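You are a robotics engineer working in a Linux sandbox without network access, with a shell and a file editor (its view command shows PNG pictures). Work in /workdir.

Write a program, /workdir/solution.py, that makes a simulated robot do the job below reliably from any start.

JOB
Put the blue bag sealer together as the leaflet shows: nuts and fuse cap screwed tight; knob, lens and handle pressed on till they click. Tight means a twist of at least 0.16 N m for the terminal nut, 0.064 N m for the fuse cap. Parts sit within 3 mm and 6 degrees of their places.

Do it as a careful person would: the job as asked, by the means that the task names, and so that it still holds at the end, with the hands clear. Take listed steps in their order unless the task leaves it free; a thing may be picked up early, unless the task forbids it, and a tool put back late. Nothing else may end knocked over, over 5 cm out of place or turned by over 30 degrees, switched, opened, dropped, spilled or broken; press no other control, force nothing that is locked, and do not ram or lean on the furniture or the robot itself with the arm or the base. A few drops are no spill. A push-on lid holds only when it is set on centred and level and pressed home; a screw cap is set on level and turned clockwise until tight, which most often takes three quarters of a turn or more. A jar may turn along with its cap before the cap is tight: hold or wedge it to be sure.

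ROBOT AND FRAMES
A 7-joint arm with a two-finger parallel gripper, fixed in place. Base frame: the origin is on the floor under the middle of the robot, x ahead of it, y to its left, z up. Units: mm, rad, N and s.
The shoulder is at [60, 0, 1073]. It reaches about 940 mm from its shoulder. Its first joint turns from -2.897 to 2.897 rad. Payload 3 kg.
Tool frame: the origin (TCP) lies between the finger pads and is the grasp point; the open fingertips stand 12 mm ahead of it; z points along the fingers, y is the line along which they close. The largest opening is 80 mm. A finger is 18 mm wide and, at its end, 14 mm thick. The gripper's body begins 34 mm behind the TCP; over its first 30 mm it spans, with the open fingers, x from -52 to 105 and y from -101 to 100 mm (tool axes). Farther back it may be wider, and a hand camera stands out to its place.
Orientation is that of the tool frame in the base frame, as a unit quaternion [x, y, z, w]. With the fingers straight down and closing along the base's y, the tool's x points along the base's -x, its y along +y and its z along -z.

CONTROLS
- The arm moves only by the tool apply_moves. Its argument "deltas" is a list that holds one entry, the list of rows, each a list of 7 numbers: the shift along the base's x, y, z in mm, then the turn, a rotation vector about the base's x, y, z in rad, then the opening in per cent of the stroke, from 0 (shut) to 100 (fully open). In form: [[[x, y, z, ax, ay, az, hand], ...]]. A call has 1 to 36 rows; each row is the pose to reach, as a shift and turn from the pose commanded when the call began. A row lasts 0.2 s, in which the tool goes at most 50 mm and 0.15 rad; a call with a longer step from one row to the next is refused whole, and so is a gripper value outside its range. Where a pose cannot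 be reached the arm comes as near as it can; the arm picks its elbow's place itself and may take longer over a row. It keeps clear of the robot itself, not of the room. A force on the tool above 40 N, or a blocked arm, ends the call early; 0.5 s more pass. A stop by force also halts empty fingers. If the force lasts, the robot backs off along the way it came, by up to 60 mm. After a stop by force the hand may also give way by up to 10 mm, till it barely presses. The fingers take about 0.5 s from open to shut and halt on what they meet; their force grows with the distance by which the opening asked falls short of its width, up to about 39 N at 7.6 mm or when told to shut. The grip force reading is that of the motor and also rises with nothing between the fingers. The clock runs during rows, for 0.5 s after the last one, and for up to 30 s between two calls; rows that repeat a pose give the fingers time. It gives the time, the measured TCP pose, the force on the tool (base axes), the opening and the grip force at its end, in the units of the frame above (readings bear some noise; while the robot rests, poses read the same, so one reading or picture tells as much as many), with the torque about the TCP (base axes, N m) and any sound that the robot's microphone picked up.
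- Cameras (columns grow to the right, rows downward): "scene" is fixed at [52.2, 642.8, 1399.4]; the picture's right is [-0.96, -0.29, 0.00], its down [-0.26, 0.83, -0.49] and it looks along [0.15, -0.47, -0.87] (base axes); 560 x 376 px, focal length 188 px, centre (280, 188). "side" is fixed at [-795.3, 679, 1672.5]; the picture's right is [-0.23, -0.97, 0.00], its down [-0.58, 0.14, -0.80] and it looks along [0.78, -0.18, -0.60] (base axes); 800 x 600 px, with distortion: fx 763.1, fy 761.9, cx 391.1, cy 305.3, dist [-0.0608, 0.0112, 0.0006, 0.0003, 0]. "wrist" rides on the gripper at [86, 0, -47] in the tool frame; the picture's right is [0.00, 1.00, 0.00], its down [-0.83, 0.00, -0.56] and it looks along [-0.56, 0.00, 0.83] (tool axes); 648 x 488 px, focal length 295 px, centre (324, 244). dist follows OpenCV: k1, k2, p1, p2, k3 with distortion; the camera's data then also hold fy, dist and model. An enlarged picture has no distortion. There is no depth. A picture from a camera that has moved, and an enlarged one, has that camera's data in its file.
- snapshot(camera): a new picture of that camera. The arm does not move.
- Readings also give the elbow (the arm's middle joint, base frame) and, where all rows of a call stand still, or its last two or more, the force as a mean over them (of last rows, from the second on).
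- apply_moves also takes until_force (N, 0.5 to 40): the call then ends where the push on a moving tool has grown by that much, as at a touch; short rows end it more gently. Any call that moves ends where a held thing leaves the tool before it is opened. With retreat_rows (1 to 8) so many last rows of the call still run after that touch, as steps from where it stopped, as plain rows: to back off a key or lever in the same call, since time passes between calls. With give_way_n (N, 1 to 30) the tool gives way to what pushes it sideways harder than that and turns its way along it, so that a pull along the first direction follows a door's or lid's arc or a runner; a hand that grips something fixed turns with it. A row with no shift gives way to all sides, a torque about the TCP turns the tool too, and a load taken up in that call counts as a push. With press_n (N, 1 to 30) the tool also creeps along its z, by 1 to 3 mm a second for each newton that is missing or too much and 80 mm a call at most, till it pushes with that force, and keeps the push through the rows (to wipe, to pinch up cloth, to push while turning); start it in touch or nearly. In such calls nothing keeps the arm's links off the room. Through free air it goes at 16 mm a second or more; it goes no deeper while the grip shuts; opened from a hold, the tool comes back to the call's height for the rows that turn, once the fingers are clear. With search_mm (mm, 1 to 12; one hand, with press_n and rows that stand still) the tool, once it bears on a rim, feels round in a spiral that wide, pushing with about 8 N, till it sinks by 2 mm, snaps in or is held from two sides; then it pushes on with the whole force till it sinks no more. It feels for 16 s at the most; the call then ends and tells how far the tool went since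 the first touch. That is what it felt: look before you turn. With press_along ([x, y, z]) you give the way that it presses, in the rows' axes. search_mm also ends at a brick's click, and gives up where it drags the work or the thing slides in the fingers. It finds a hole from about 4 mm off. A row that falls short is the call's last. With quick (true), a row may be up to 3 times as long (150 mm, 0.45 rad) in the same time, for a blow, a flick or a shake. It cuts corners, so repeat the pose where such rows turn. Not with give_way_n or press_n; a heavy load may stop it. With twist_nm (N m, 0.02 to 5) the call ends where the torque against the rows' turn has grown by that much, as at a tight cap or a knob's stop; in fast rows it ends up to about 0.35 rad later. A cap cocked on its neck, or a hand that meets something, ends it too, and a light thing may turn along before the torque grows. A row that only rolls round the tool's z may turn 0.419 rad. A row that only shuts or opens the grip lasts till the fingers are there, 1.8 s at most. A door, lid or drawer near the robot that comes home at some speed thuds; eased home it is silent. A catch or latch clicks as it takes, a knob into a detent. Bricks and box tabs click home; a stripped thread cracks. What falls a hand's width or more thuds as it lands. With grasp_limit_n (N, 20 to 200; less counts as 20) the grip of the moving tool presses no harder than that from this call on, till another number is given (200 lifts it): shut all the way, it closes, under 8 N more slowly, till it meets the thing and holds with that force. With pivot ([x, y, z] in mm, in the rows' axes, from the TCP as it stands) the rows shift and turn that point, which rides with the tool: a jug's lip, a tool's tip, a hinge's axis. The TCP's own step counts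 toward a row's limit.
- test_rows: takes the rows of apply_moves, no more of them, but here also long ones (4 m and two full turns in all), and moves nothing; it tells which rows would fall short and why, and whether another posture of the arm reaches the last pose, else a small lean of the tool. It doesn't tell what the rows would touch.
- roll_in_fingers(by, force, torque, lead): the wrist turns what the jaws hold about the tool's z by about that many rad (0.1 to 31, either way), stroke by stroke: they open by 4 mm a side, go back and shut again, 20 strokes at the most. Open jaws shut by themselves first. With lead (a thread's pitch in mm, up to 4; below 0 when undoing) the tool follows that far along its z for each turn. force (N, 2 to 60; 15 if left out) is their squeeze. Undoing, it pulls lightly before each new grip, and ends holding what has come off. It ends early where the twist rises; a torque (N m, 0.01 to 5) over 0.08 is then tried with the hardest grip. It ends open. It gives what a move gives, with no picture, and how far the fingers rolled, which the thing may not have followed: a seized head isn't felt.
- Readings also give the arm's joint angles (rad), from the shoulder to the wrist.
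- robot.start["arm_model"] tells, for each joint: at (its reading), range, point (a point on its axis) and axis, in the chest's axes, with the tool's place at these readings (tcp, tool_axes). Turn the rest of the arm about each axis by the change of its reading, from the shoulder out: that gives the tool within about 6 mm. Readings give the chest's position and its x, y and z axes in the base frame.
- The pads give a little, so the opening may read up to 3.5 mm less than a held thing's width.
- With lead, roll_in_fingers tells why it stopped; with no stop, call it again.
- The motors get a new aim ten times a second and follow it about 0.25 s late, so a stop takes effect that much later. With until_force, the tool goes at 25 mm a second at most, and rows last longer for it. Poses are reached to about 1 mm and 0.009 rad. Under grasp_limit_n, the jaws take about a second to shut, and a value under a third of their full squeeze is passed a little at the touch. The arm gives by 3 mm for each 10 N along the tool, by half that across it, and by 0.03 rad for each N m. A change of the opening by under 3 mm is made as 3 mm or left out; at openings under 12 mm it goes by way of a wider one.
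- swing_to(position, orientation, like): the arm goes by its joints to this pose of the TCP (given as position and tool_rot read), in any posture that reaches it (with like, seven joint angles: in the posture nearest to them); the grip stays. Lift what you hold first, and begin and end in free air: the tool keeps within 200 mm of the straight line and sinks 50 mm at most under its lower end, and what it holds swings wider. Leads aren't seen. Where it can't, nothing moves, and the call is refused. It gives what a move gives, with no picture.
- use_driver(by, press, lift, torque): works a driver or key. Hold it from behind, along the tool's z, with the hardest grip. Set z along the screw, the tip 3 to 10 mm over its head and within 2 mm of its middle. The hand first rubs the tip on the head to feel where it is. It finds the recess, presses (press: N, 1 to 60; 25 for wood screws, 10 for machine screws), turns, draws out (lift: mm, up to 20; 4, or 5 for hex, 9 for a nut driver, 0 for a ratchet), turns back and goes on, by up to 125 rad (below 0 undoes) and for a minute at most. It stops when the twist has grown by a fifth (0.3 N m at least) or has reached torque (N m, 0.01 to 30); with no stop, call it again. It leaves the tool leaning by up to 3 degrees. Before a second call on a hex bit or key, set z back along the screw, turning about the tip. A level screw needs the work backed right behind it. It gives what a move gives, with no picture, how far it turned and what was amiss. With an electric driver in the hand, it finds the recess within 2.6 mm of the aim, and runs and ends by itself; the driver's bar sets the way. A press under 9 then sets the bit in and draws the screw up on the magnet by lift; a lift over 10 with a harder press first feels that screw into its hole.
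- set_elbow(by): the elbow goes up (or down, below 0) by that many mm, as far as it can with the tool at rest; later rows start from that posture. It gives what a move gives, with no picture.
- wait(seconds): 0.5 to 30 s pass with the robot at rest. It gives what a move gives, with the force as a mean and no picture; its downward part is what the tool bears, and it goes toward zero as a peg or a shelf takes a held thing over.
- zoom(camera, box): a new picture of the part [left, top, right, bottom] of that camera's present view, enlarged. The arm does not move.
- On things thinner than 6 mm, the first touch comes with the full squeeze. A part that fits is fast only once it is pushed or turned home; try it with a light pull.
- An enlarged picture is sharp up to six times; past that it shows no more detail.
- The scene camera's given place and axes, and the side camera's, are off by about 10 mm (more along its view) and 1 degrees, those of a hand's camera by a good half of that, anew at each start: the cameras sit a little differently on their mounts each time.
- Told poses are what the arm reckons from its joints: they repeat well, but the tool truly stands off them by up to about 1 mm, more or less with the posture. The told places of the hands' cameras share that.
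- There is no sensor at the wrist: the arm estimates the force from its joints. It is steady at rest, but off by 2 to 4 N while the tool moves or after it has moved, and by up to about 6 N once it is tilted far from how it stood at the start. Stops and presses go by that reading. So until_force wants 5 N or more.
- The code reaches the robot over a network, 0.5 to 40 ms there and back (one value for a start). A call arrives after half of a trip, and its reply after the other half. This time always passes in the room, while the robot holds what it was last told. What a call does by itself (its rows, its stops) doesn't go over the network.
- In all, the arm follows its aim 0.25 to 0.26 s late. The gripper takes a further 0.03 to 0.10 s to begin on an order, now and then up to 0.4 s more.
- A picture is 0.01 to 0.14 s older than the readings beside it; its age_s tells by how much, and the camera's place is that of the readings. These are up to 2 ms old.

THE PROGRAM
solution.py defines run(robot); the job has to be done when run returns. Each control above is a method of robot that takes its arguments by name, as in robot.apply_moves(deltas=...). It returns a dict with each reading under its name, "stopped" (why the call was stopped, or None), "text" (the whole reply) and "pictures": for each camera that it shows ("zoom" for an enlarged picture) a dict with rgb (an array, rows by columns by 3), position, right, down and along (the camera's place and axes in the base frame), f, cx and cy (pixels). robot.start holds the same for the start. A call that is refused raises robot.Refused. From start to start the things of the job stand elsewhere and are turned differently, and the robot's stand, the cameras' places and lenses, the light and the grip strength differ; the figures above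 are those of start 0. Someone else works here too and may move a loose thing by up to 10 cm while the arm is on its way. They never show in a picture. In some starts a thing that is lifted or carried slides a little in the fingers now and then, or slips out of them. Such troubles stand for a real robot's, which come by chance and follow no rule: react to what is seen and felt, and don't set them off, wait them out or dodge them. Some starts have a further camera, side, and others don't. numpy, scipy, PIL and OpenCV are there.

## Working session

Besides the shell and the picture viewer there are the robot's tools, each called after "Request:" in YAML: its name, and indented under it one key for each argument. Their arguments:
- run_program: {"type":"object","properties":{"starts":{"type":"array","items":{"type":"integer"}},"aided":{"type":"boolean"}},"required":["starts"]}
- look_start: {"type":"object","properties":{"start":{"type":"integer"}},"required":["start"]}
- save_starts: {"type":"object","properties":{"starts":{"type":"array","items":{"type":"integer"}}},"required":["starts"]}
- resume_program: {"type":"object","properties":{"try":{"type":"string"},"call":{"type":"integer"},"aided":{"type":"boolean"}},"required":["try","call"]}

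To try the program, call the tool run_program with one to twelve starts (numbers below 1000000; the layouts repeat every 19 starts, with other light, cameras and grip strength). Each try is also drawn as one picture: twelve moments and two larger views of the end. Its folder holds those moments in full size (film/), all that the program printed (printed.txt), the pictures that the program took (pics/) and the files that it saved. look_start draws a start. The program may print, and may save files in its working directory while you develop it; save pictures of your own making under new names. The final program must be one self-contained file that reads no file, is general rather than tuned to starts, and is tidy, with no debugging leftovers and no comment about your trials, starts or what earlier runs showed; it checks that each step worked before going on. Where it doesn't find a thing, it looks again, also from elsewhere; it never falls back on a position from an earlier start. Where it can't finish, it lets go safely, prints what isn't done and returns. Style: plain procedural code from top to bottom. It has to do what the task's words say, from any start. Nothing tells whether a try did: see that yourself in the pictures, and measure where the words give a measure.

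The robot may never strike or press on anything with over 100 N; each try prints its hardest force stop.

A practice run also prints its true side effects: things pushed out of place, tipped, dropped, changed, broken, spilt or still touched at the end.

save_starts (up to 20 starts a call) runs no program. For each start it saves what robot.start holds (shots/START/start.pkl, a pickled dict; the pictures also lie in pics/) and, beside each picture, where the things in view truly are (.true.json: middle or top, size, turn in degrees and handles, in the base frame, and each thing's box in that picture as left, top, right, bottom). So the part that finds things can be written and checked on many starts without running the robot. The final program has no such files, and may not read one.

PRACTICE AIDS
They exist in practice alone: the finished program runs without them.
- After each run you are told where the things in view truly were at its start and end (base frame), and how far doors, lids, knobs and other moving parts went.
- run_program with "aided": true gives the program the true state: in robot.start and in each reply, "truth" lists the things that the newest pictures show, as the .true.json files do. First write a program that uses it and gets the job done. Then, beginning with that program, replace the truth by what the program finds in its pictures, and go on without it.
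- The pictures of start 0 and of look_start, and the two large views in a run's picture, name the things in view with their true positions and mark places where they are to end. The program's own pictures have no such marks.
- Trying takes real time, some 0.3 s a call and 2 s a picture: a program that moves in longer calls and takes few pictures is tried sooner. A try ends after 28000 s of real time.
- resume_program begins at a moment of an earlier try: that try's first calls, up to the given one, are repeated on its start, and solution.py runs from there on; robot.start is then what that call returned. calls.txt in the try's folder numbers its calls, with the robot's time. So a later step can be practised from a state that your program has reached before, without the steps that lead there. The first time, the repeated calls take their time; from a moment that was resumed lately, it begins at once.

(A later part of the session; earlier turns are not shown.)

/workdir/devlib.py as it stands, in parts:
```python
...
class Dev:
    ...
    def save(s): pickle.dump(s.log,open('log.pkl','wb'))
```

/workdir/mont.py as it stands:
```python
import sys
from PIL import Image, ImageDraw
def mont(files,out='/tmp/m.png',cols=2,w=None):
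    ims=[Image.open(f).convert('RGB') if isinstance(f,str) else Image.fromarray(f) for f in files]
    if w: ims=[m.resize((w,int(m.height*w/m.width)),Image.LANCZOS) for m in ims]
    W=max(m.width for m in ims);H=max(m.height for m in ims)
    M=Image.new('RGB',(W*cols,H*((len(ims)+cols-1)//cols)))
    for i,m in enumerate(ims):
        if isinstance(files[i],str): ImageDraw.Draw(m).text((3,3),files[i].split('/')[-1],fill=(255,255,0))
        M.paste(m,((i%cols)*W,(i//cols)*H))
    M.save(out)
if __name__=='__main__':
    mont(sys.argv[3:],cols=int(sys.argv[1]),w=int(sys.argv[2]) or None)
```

View /tmp/m.png

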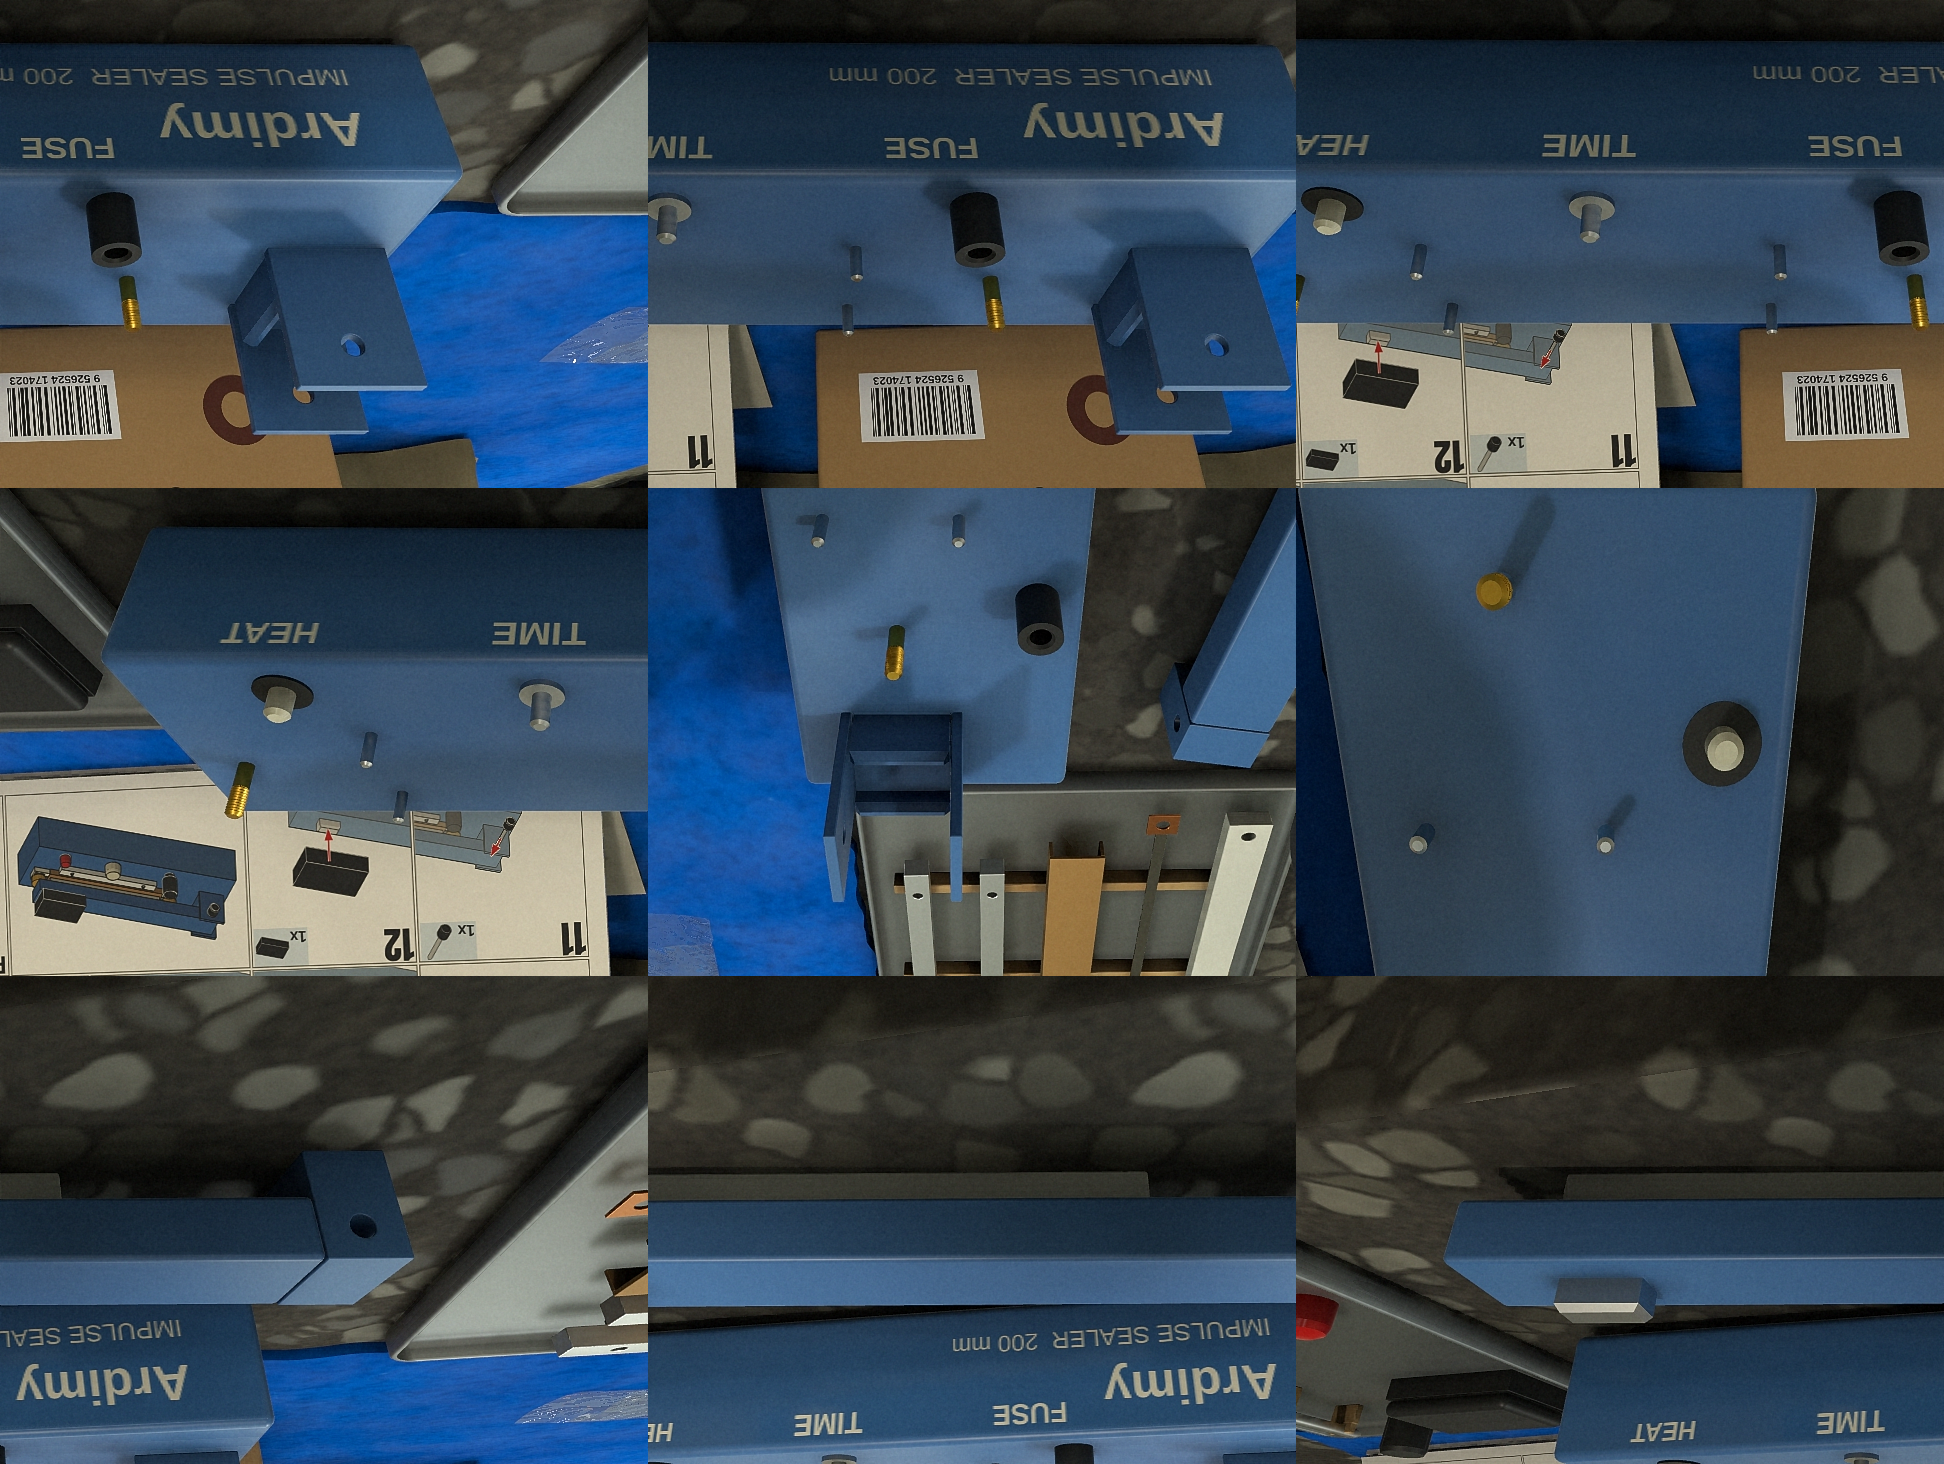

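View /tmp/m2.png

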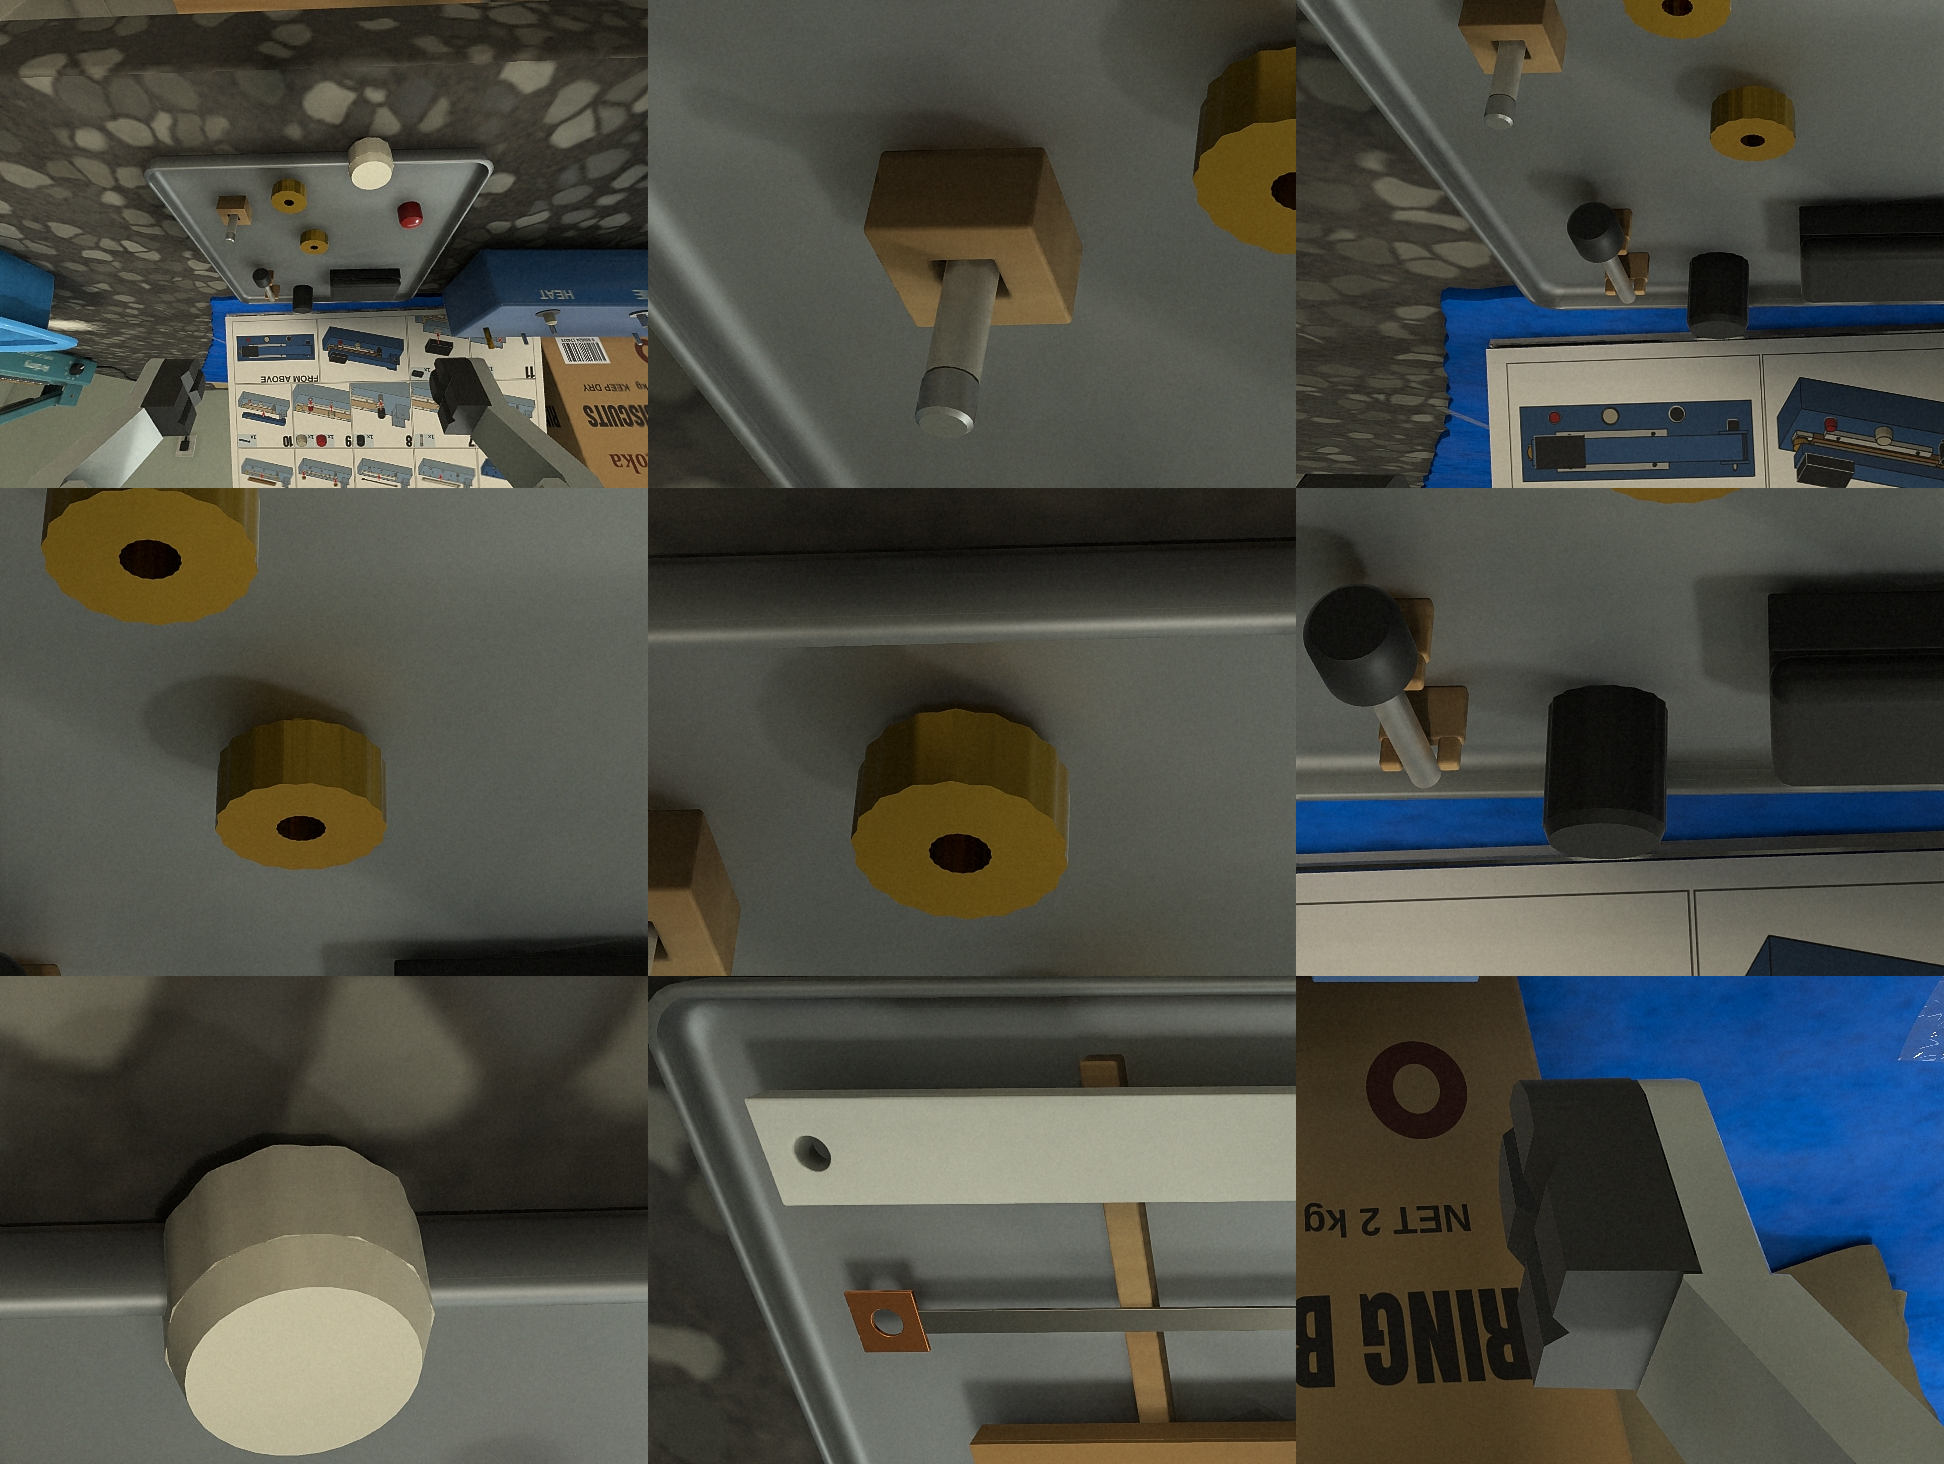

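```bash
cd /workdir; cat > ba.py <<'E'
import pickle,numpy as np,cv2,itertools,sys
from scipy.spatial.transform import Rotation as Rot
from scipy.optimize import least_squares
np.set_printoptions(suppress=True,linewidth=200,precision=3)
def camRT(p):
    R=np.c_[p['right'],p['down'],p['along']]; U,_,V=np.linalg.svd(R); return U@V,np.array(p['position'],float)
def ortho(p,R,t,z,lo,n,s):
    X,Y=np.meshgrid(lo[0]+s*np.arange(n[0]),lo[1]+s*np.arange(n[1]))
    d=(np.dstack([X,Y,np.full_like(X,z)])-t)@R
    w=np.maximum(d[...,2],1)
    mx=(d[...,0]/w*p['f']+p['cx']-.5).astype('f4');my=(d[...,1]/w*p['f']+p['cy']-.5).astype('f4')
    ok=(d[...,2]>1)&(mx>3)&(mx<644)&(my>3)&(my<350)&(d[...,2]<480)
    return cv2.remap(p['rgb'],mx,my,cv2.INTER_CUBIC),ok,mx+.5,my+.5
if __name__=='__main__':
    L=pickle.load(open(sys.argv[1],'rb'))
    V=[l for l in L if l['f']<300 and l['tag'][0]!='f']
    lo=np.array([-200.,-100.]);n=(1100,1100)
    O=[]
    sift=cv2.SIFT_create(4000,contrastThreshold=0.01)
    for p in V:
        R,t=camRT(p); im,ok,mx,my=ortho(p,R,t,702,lo,n,1.0)
        g=np.log(cv2.cvtColor(im,cv2.COLOR_RGB2GRAY).astype('f4')+8); g=g-cv2.GaussianBlur(g,(0,0),12); g=np.clip(128+g*200,0,255).astype('u1')
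        O.append((g,ok,mx,my,R,t))
    obs=[]
    for i,j in itertools.combinations(range(len(V)),2):
        a,b=O[i],O[j]; m=cv2.erode((a[1]&b[1]).astype('u1'),np.ones((25,25)))
        pts=cv2.goodFeaturesToTrack(cv2.GaussianBlur(a[0],(0,0),1.5),600,0.01,12,mask=m,blockSize=9)
        if pts is None: continue
        q,st,er=cv2.calcOpticalFlowPyrLK(a[0],b[0],pts,None,winSize=(25,25),maxLevel=2)
        r,st2,_=cv2.calcOpticalFlowPyrLK(b[0],a[0],q,None,winSize=(25,25),maxLevel=2)
        k=(st[:,0]>0)&(np.linalg.norm(r-pts,axis=2)[:,0]<0.2)
        for x,y in zip(pts[k,0],q[k,0]):
            A=cv2.getRectSubPix(a[0],(25,25),tuple(x));B=cv2.getRectSubPix(b[0],(25,25),tuple(y))
            if np.corrcoef(A.ravel(),B.ravel())[0,1]<0.9: continue
            da=(np.r_[lo+x,702]-a[5])@a[4]; db=(np.r_[lo+y,702]-b[5])@b[4]
            obs.append([i,j,*(da/da[2]),*(db/db[2])])
    obs=np.array(obs);print(len(obs))
    I,J=obs[:,0].astype(int),obs[:,1].astype(int)
    Rs=np.array([o[4] for o in O]);ts=np.array([o[5] for o in O])
    def cams(x):
        R=Rs@Rot.from_rotvec(x[3:6]/1000).as_matrix(); t=ts+Rs@x[:3]
        if len(x)>7:
            e=x[7:].reshape(-1,6); R=Rot.from_rotvec(e[:,3:]/1000).as_matrix()@R; t=t+e[:,:3]
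        return R,t
    def res(x):
        R,t=cams(x)
        def hit(k,d):
            w=np.einsum('nij,nj->ni',R[k],d); return t[k]+w*((x[6]-t[k][:,2])/w[:,2])[:,None]
        r=(hit(I,obs[:,2:5])-hit(J,obs[:,5:8]))[:,:2].ravel()
        return np.r_[r,x[7:]*0.5]
    x=np.r_[np.zeros(6),702]
    for sc in(3,1,.4): x=least_squares(res,x,loss='cauchy',f_scale=sc).x
    r=np.hypot(*res(x).reshape(-1,2).T);print(x,np.percentile(r,[25,50,75]))
    k=r<2;obs=obs[k];I=I[k];J=J[k]
    x=np.r_[x,np.zeros(6*len(V))]
    x=least_squares(res,x,loss='cauchy',f_scale=.3).x
    r=np.hypot(*res(x)[:2*len(obs)].reshape(-1,2).T);print(x[:7],np.percentile(r,[25,50,75]))
    for p,e,k in zip(V,x[7:].reshape(-1,6),range(99)): print(p['tag'],e,((I==k)|(J==k)).sum())
    pickle.dump((x,[p['tag'] for p in V]),open('ba.pkl','wb'))
E
time python3 ba.py runs/004_start0/log.pkl
```

```text
796
[  1.427  -4.905  -5.161   6.728   6.987   0.194 702.389] [0.215 0.338 0.528]
[  1.457  -4.964  -5.178   6.462   6.731   0.141 702.492] [0.099 0.167 0.254]
c0 [-0.013  0.331 -0.115 -0.263 -0.07   0.31 ] 186
c1 [-0.298  0.149  0.032  0.425 -0.027 -0.133] 199
c2 [ 0.043 -0.17   0.107  0.072  0.12  -0.025] 160
c3 [-0.21   0.121 -0.099  0.025  0.066 -0.014] 118
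c4 [ 0.235  0.122 -0.267  0.014  0.184 -0.434] 127
a0 [ 0.072 -0.109  0.012  0.216 -0.014 -0.059] 226
a1 [ 0.179 -0.088  0.026 -0.392 -0.084 -0.159] 83
a2 [-0.021  0.039  0.188 -0.175 -0.101  0.385] 147
k0 [-0.082  0.017  0.07   0.153  0.147  0.095] 142
k1 [-0.17  -0.098  0.162  0.172 -0.009 -0.335] 135
k2 [0.266 0.062 0.046 0.074 0.001 0.496] 15
s0 [ 0. -0. -0. -0.  0.  0.] 0
s1 [-0.005 -0.567 -0.201 -0.039  0.006 -0.179] 6
real	0m4.231s
user	0m4.842s
sys	0m0.612s
```

```bash
cd /workdir; cat > meas.py <<'E'
import pickle,numpy as np,cv2
from scipy.spatial.transform import Rotation as Rot
from ba import camRT
np.set_printoptions(suppress=True,linewidth=200,precision=2)
L=pickle.load(open('runs/004_start0/log.pkl','rb'))
x,tags=pickle.load(open('ba.pkl','rb'))
for p in L:
    R,t=camRT(p); t=t+R@x[:3]; R=R@Rot.from_rotvec(x[3:6]/1000).as_matrix()
    if p['tag'][:2] in tags:
        e=x[7:].reshape(-1,6)[tags.index(p['tag'][:2])]; R=Rot.from_rotvec(e[3:]/1000).as_matrix()@R; t=t+e[:3]
    p['R']=R;p['t']=t
def F(c,yaw):
    return Rot.from_euler('z',yaw,degrees=True).as_matrix(),np.array(c,float)
CASE=F([415,491,702.45],-47)
def tri(obs,fr=CASE):
    A=np.zeros((3,3));b=np.zeros(3);rays=[]
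    for i,u,v in obs:
        p=L[i];d=p['R']@np.array([(u-p['cx'])/p['f'],(v-p['cy'])/p['f'],1]);d/=np.linalg.norm(d)
        M=np.eye(3)-np.outer(d,d);A+=M;b+=M@p['t'];rays.append((M,p['t']))
    X=np.linalg.solve(A,b)
    return fr[0].T@(X-fr[1]),max(np.linalg.norm(M@(X-t)) for M,t in rays)
def plane(i,u,v,ax,val,fr=CASE):
    p=L[i];d=fr[0].T@p['R']@np.array([(u-p['cx'])/p['f'],(v-p['cy'])/p['f'],1]);o=fr[0].T@(p['t']-fr[1])
    return o+d*(val-o[ax])/d[ax]
def orth(ids,fr,ax,val,r0,r1,s=5,grid=10):
    a,b=[k for k in range(3) if k!=ax]
    U,V=np.meshgrid(np.arange(r0[0],r0[1],1/s),np.arange(r1[1],r1[0],-1/s))
    P=np.zeros(U.shape+(3,));P[...,a]=U;P[...,b]=V;P[...,ax]=val
    W=P@fr[0].T+fr[1]; out=np.zeros(U.shape+(3,),'u1')
    for i in ids:
        p=L[i];d=(W-p['t'])@p['R'];mx=(d[...,0]/d[...,2]*p['f']+p['cx']-.5).astype('f4');my=(d[...,1]/d[...,2]*p['f']+p['cy']-.5).astype('f4')
        ok=(mx>0)&(mx<647)&(my>0)&(my<487)
        out[ok]=cv2.remap(p['rgb'],mx,my,cv2.INTER_CUBIC)[ok]
    out=(255*(out/255)**.7).astype('u1');g=out.copy()
    for q in range(int(np.ceil(r0[0]/grid)*grid),r0[1],grid):
        X=int((q-r0[0])*s);cv2.line(g,(X,0),(X,9999),(255,255,0));cv2.putText(out,str(q),(X+1,10),0,.35,(255,255,255));cv2.putText(g,str(q),(X+1,10),0,.35,(255,255,255))
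    for q in range(int(np.ceil(r1[0]/grid)*grid),r1[1],grid):
        Y=int((r1[1]-q)*s);cv2.line(g,(0,Y),(9999,Y),(255,255,0));cv2.putText(out,str(q),(1,Y-2),0,.35,(255,255,255));cv2.putText(g,str(q),(1,Y-2),0,.35,(255,255,255))
    return cv2.addWeighted(out,.75,g,.25,0)
E
python3 -c "
from meas import *
from mont import mont
print('lamp top',tri([(14,278,226),(19,428,267)]))
print('stud R top',tri([(14,234,326),(19,196,105)]))
print('stud L top',tri([(11,133,325),(16,245,187)]))
print('holder top',tri([(11,115,254),(16,392,149)]))
print('pin top',tri([(14,366,276),(19,310,358)]),tri([(14,400,331),(19,122,358)]))
print('pin top',tri([(12,209,277),(16,310,55)]),tri([(12,200,333),(16,169,55)]))
print('br corner',tri([(11,427,385),(16,314,411)]),tri([(11,297,385),(16,314,349)]),tri([(11,368,431),(16,197,411)]),tri([(11,268,248),(16,313,224)]))
a=orth([0,1,2,3,4],CASE,2,58,(-180,180),(-65,65),5)
b=orth([5,6,7,8,9],CASE,2,58,(-180,180),(-65,65),5)
mont([a,b],cols=1)
"
```

```text
lamp top (array([114.02, -36.  ,  68.27]), np.float64(0.3462303435421734))
stud R top (array([144.67,  11.69,  78.85]), np.float64(0.07339689783290132))
stud L top (array([-75.5 ,  12.95,  78.42]), np.float64(0.657159728186115))
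holder top (array([-60.04, -34.88,  77.22]), np.float64(0.07089913240433345))
pin top (array([94.64, -9.64, 71.06]), np.float64(0.04757629372345209)) (array([94.47, 33.69, 70.5 ]), np.float64(0.0673716586948205))
pin top (array([-25.46,  -8.76,  70.85]), np.float64(0.2694046837676976)) (array([-25.06,  34.24,  71.03]), np.float64(0.3216308276419824))
br corner (array([-157.62,   -9.37,  109.24]), np.float64(0.08168548383532925)) (array([-117.52,   -9.65,  109.81]), np.float64(0.5600214393298378)) (array([-156.95,   31.81,  109.57]), np.float64(0.2848166355413104)) (array([-118.62,   -9.  ,   59.78]), np.float64(0.010366303827393947))
```

View /tmp/m.png

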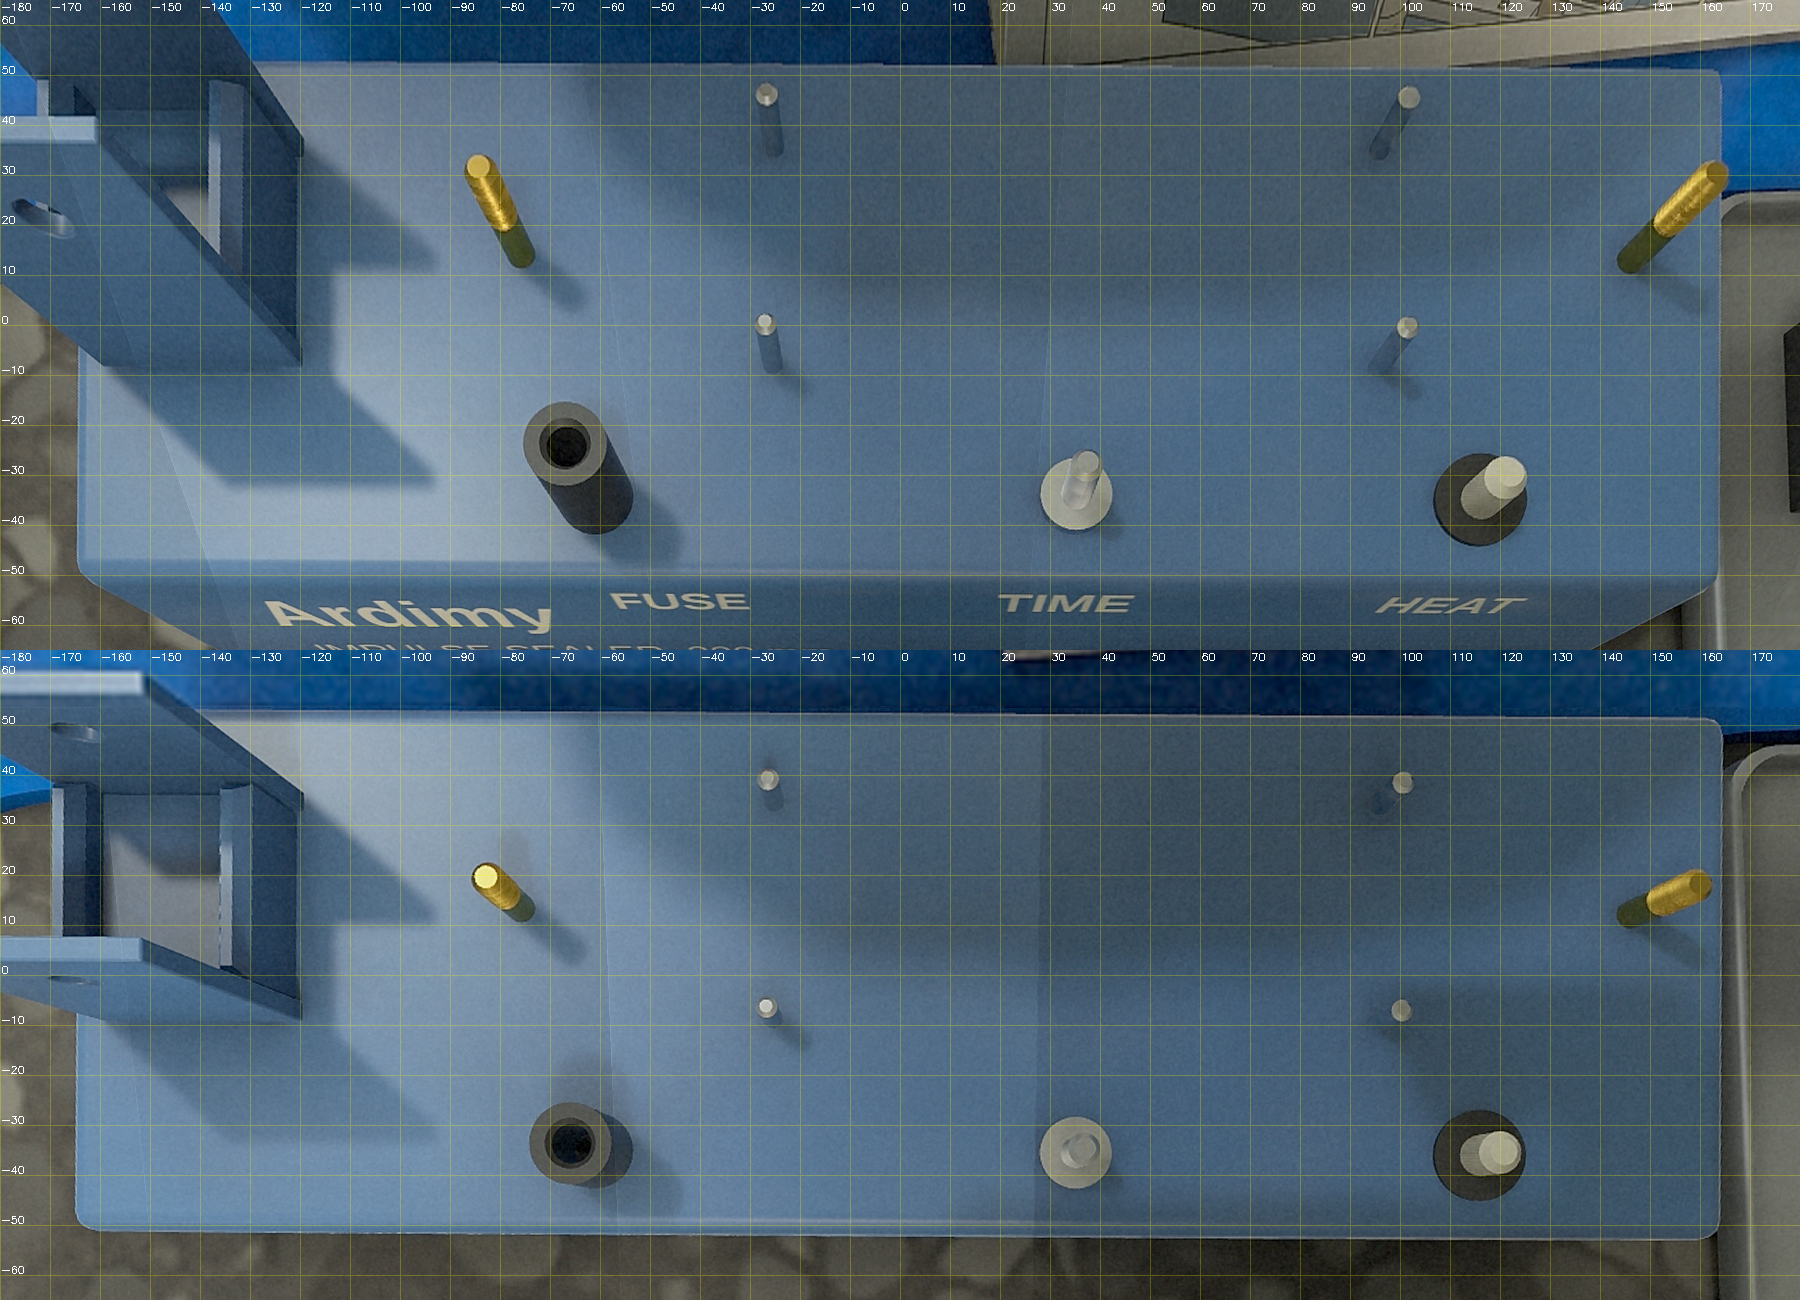

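```bash
cd /workdir; python3 -c "
from meas import *
from mont import mont
ARM=F([281,419,702.45],-58)
S=F([107,720,702.45],-46)
a=orth([10,11,12],CASE,1,-9.3,(-175,-45),(40,120),5)
b=orth([29,30,31,32],ARM,1,-18,(-160,160),(-10,70),5)
c=orth([25,26,27,28],ARM,2,38,(-160,160),(-30,30),5)
d=orth([64,65,66,67,68],S,2,20,(-130,130),(-110,105),5)
import numpy as np
from PIL import Image
M=Image.new('RGB',(1950,1780));M.paste(Image.fromarray(b),(0,0));M.paste(Image.fromarray(c),(0,400));M.paste(Image.fromarray(d),(0,700));M.paste(Image.fromarray(a),(1300,700));M.save('/tmp/m.png')
"
```

```text
(no output)
```

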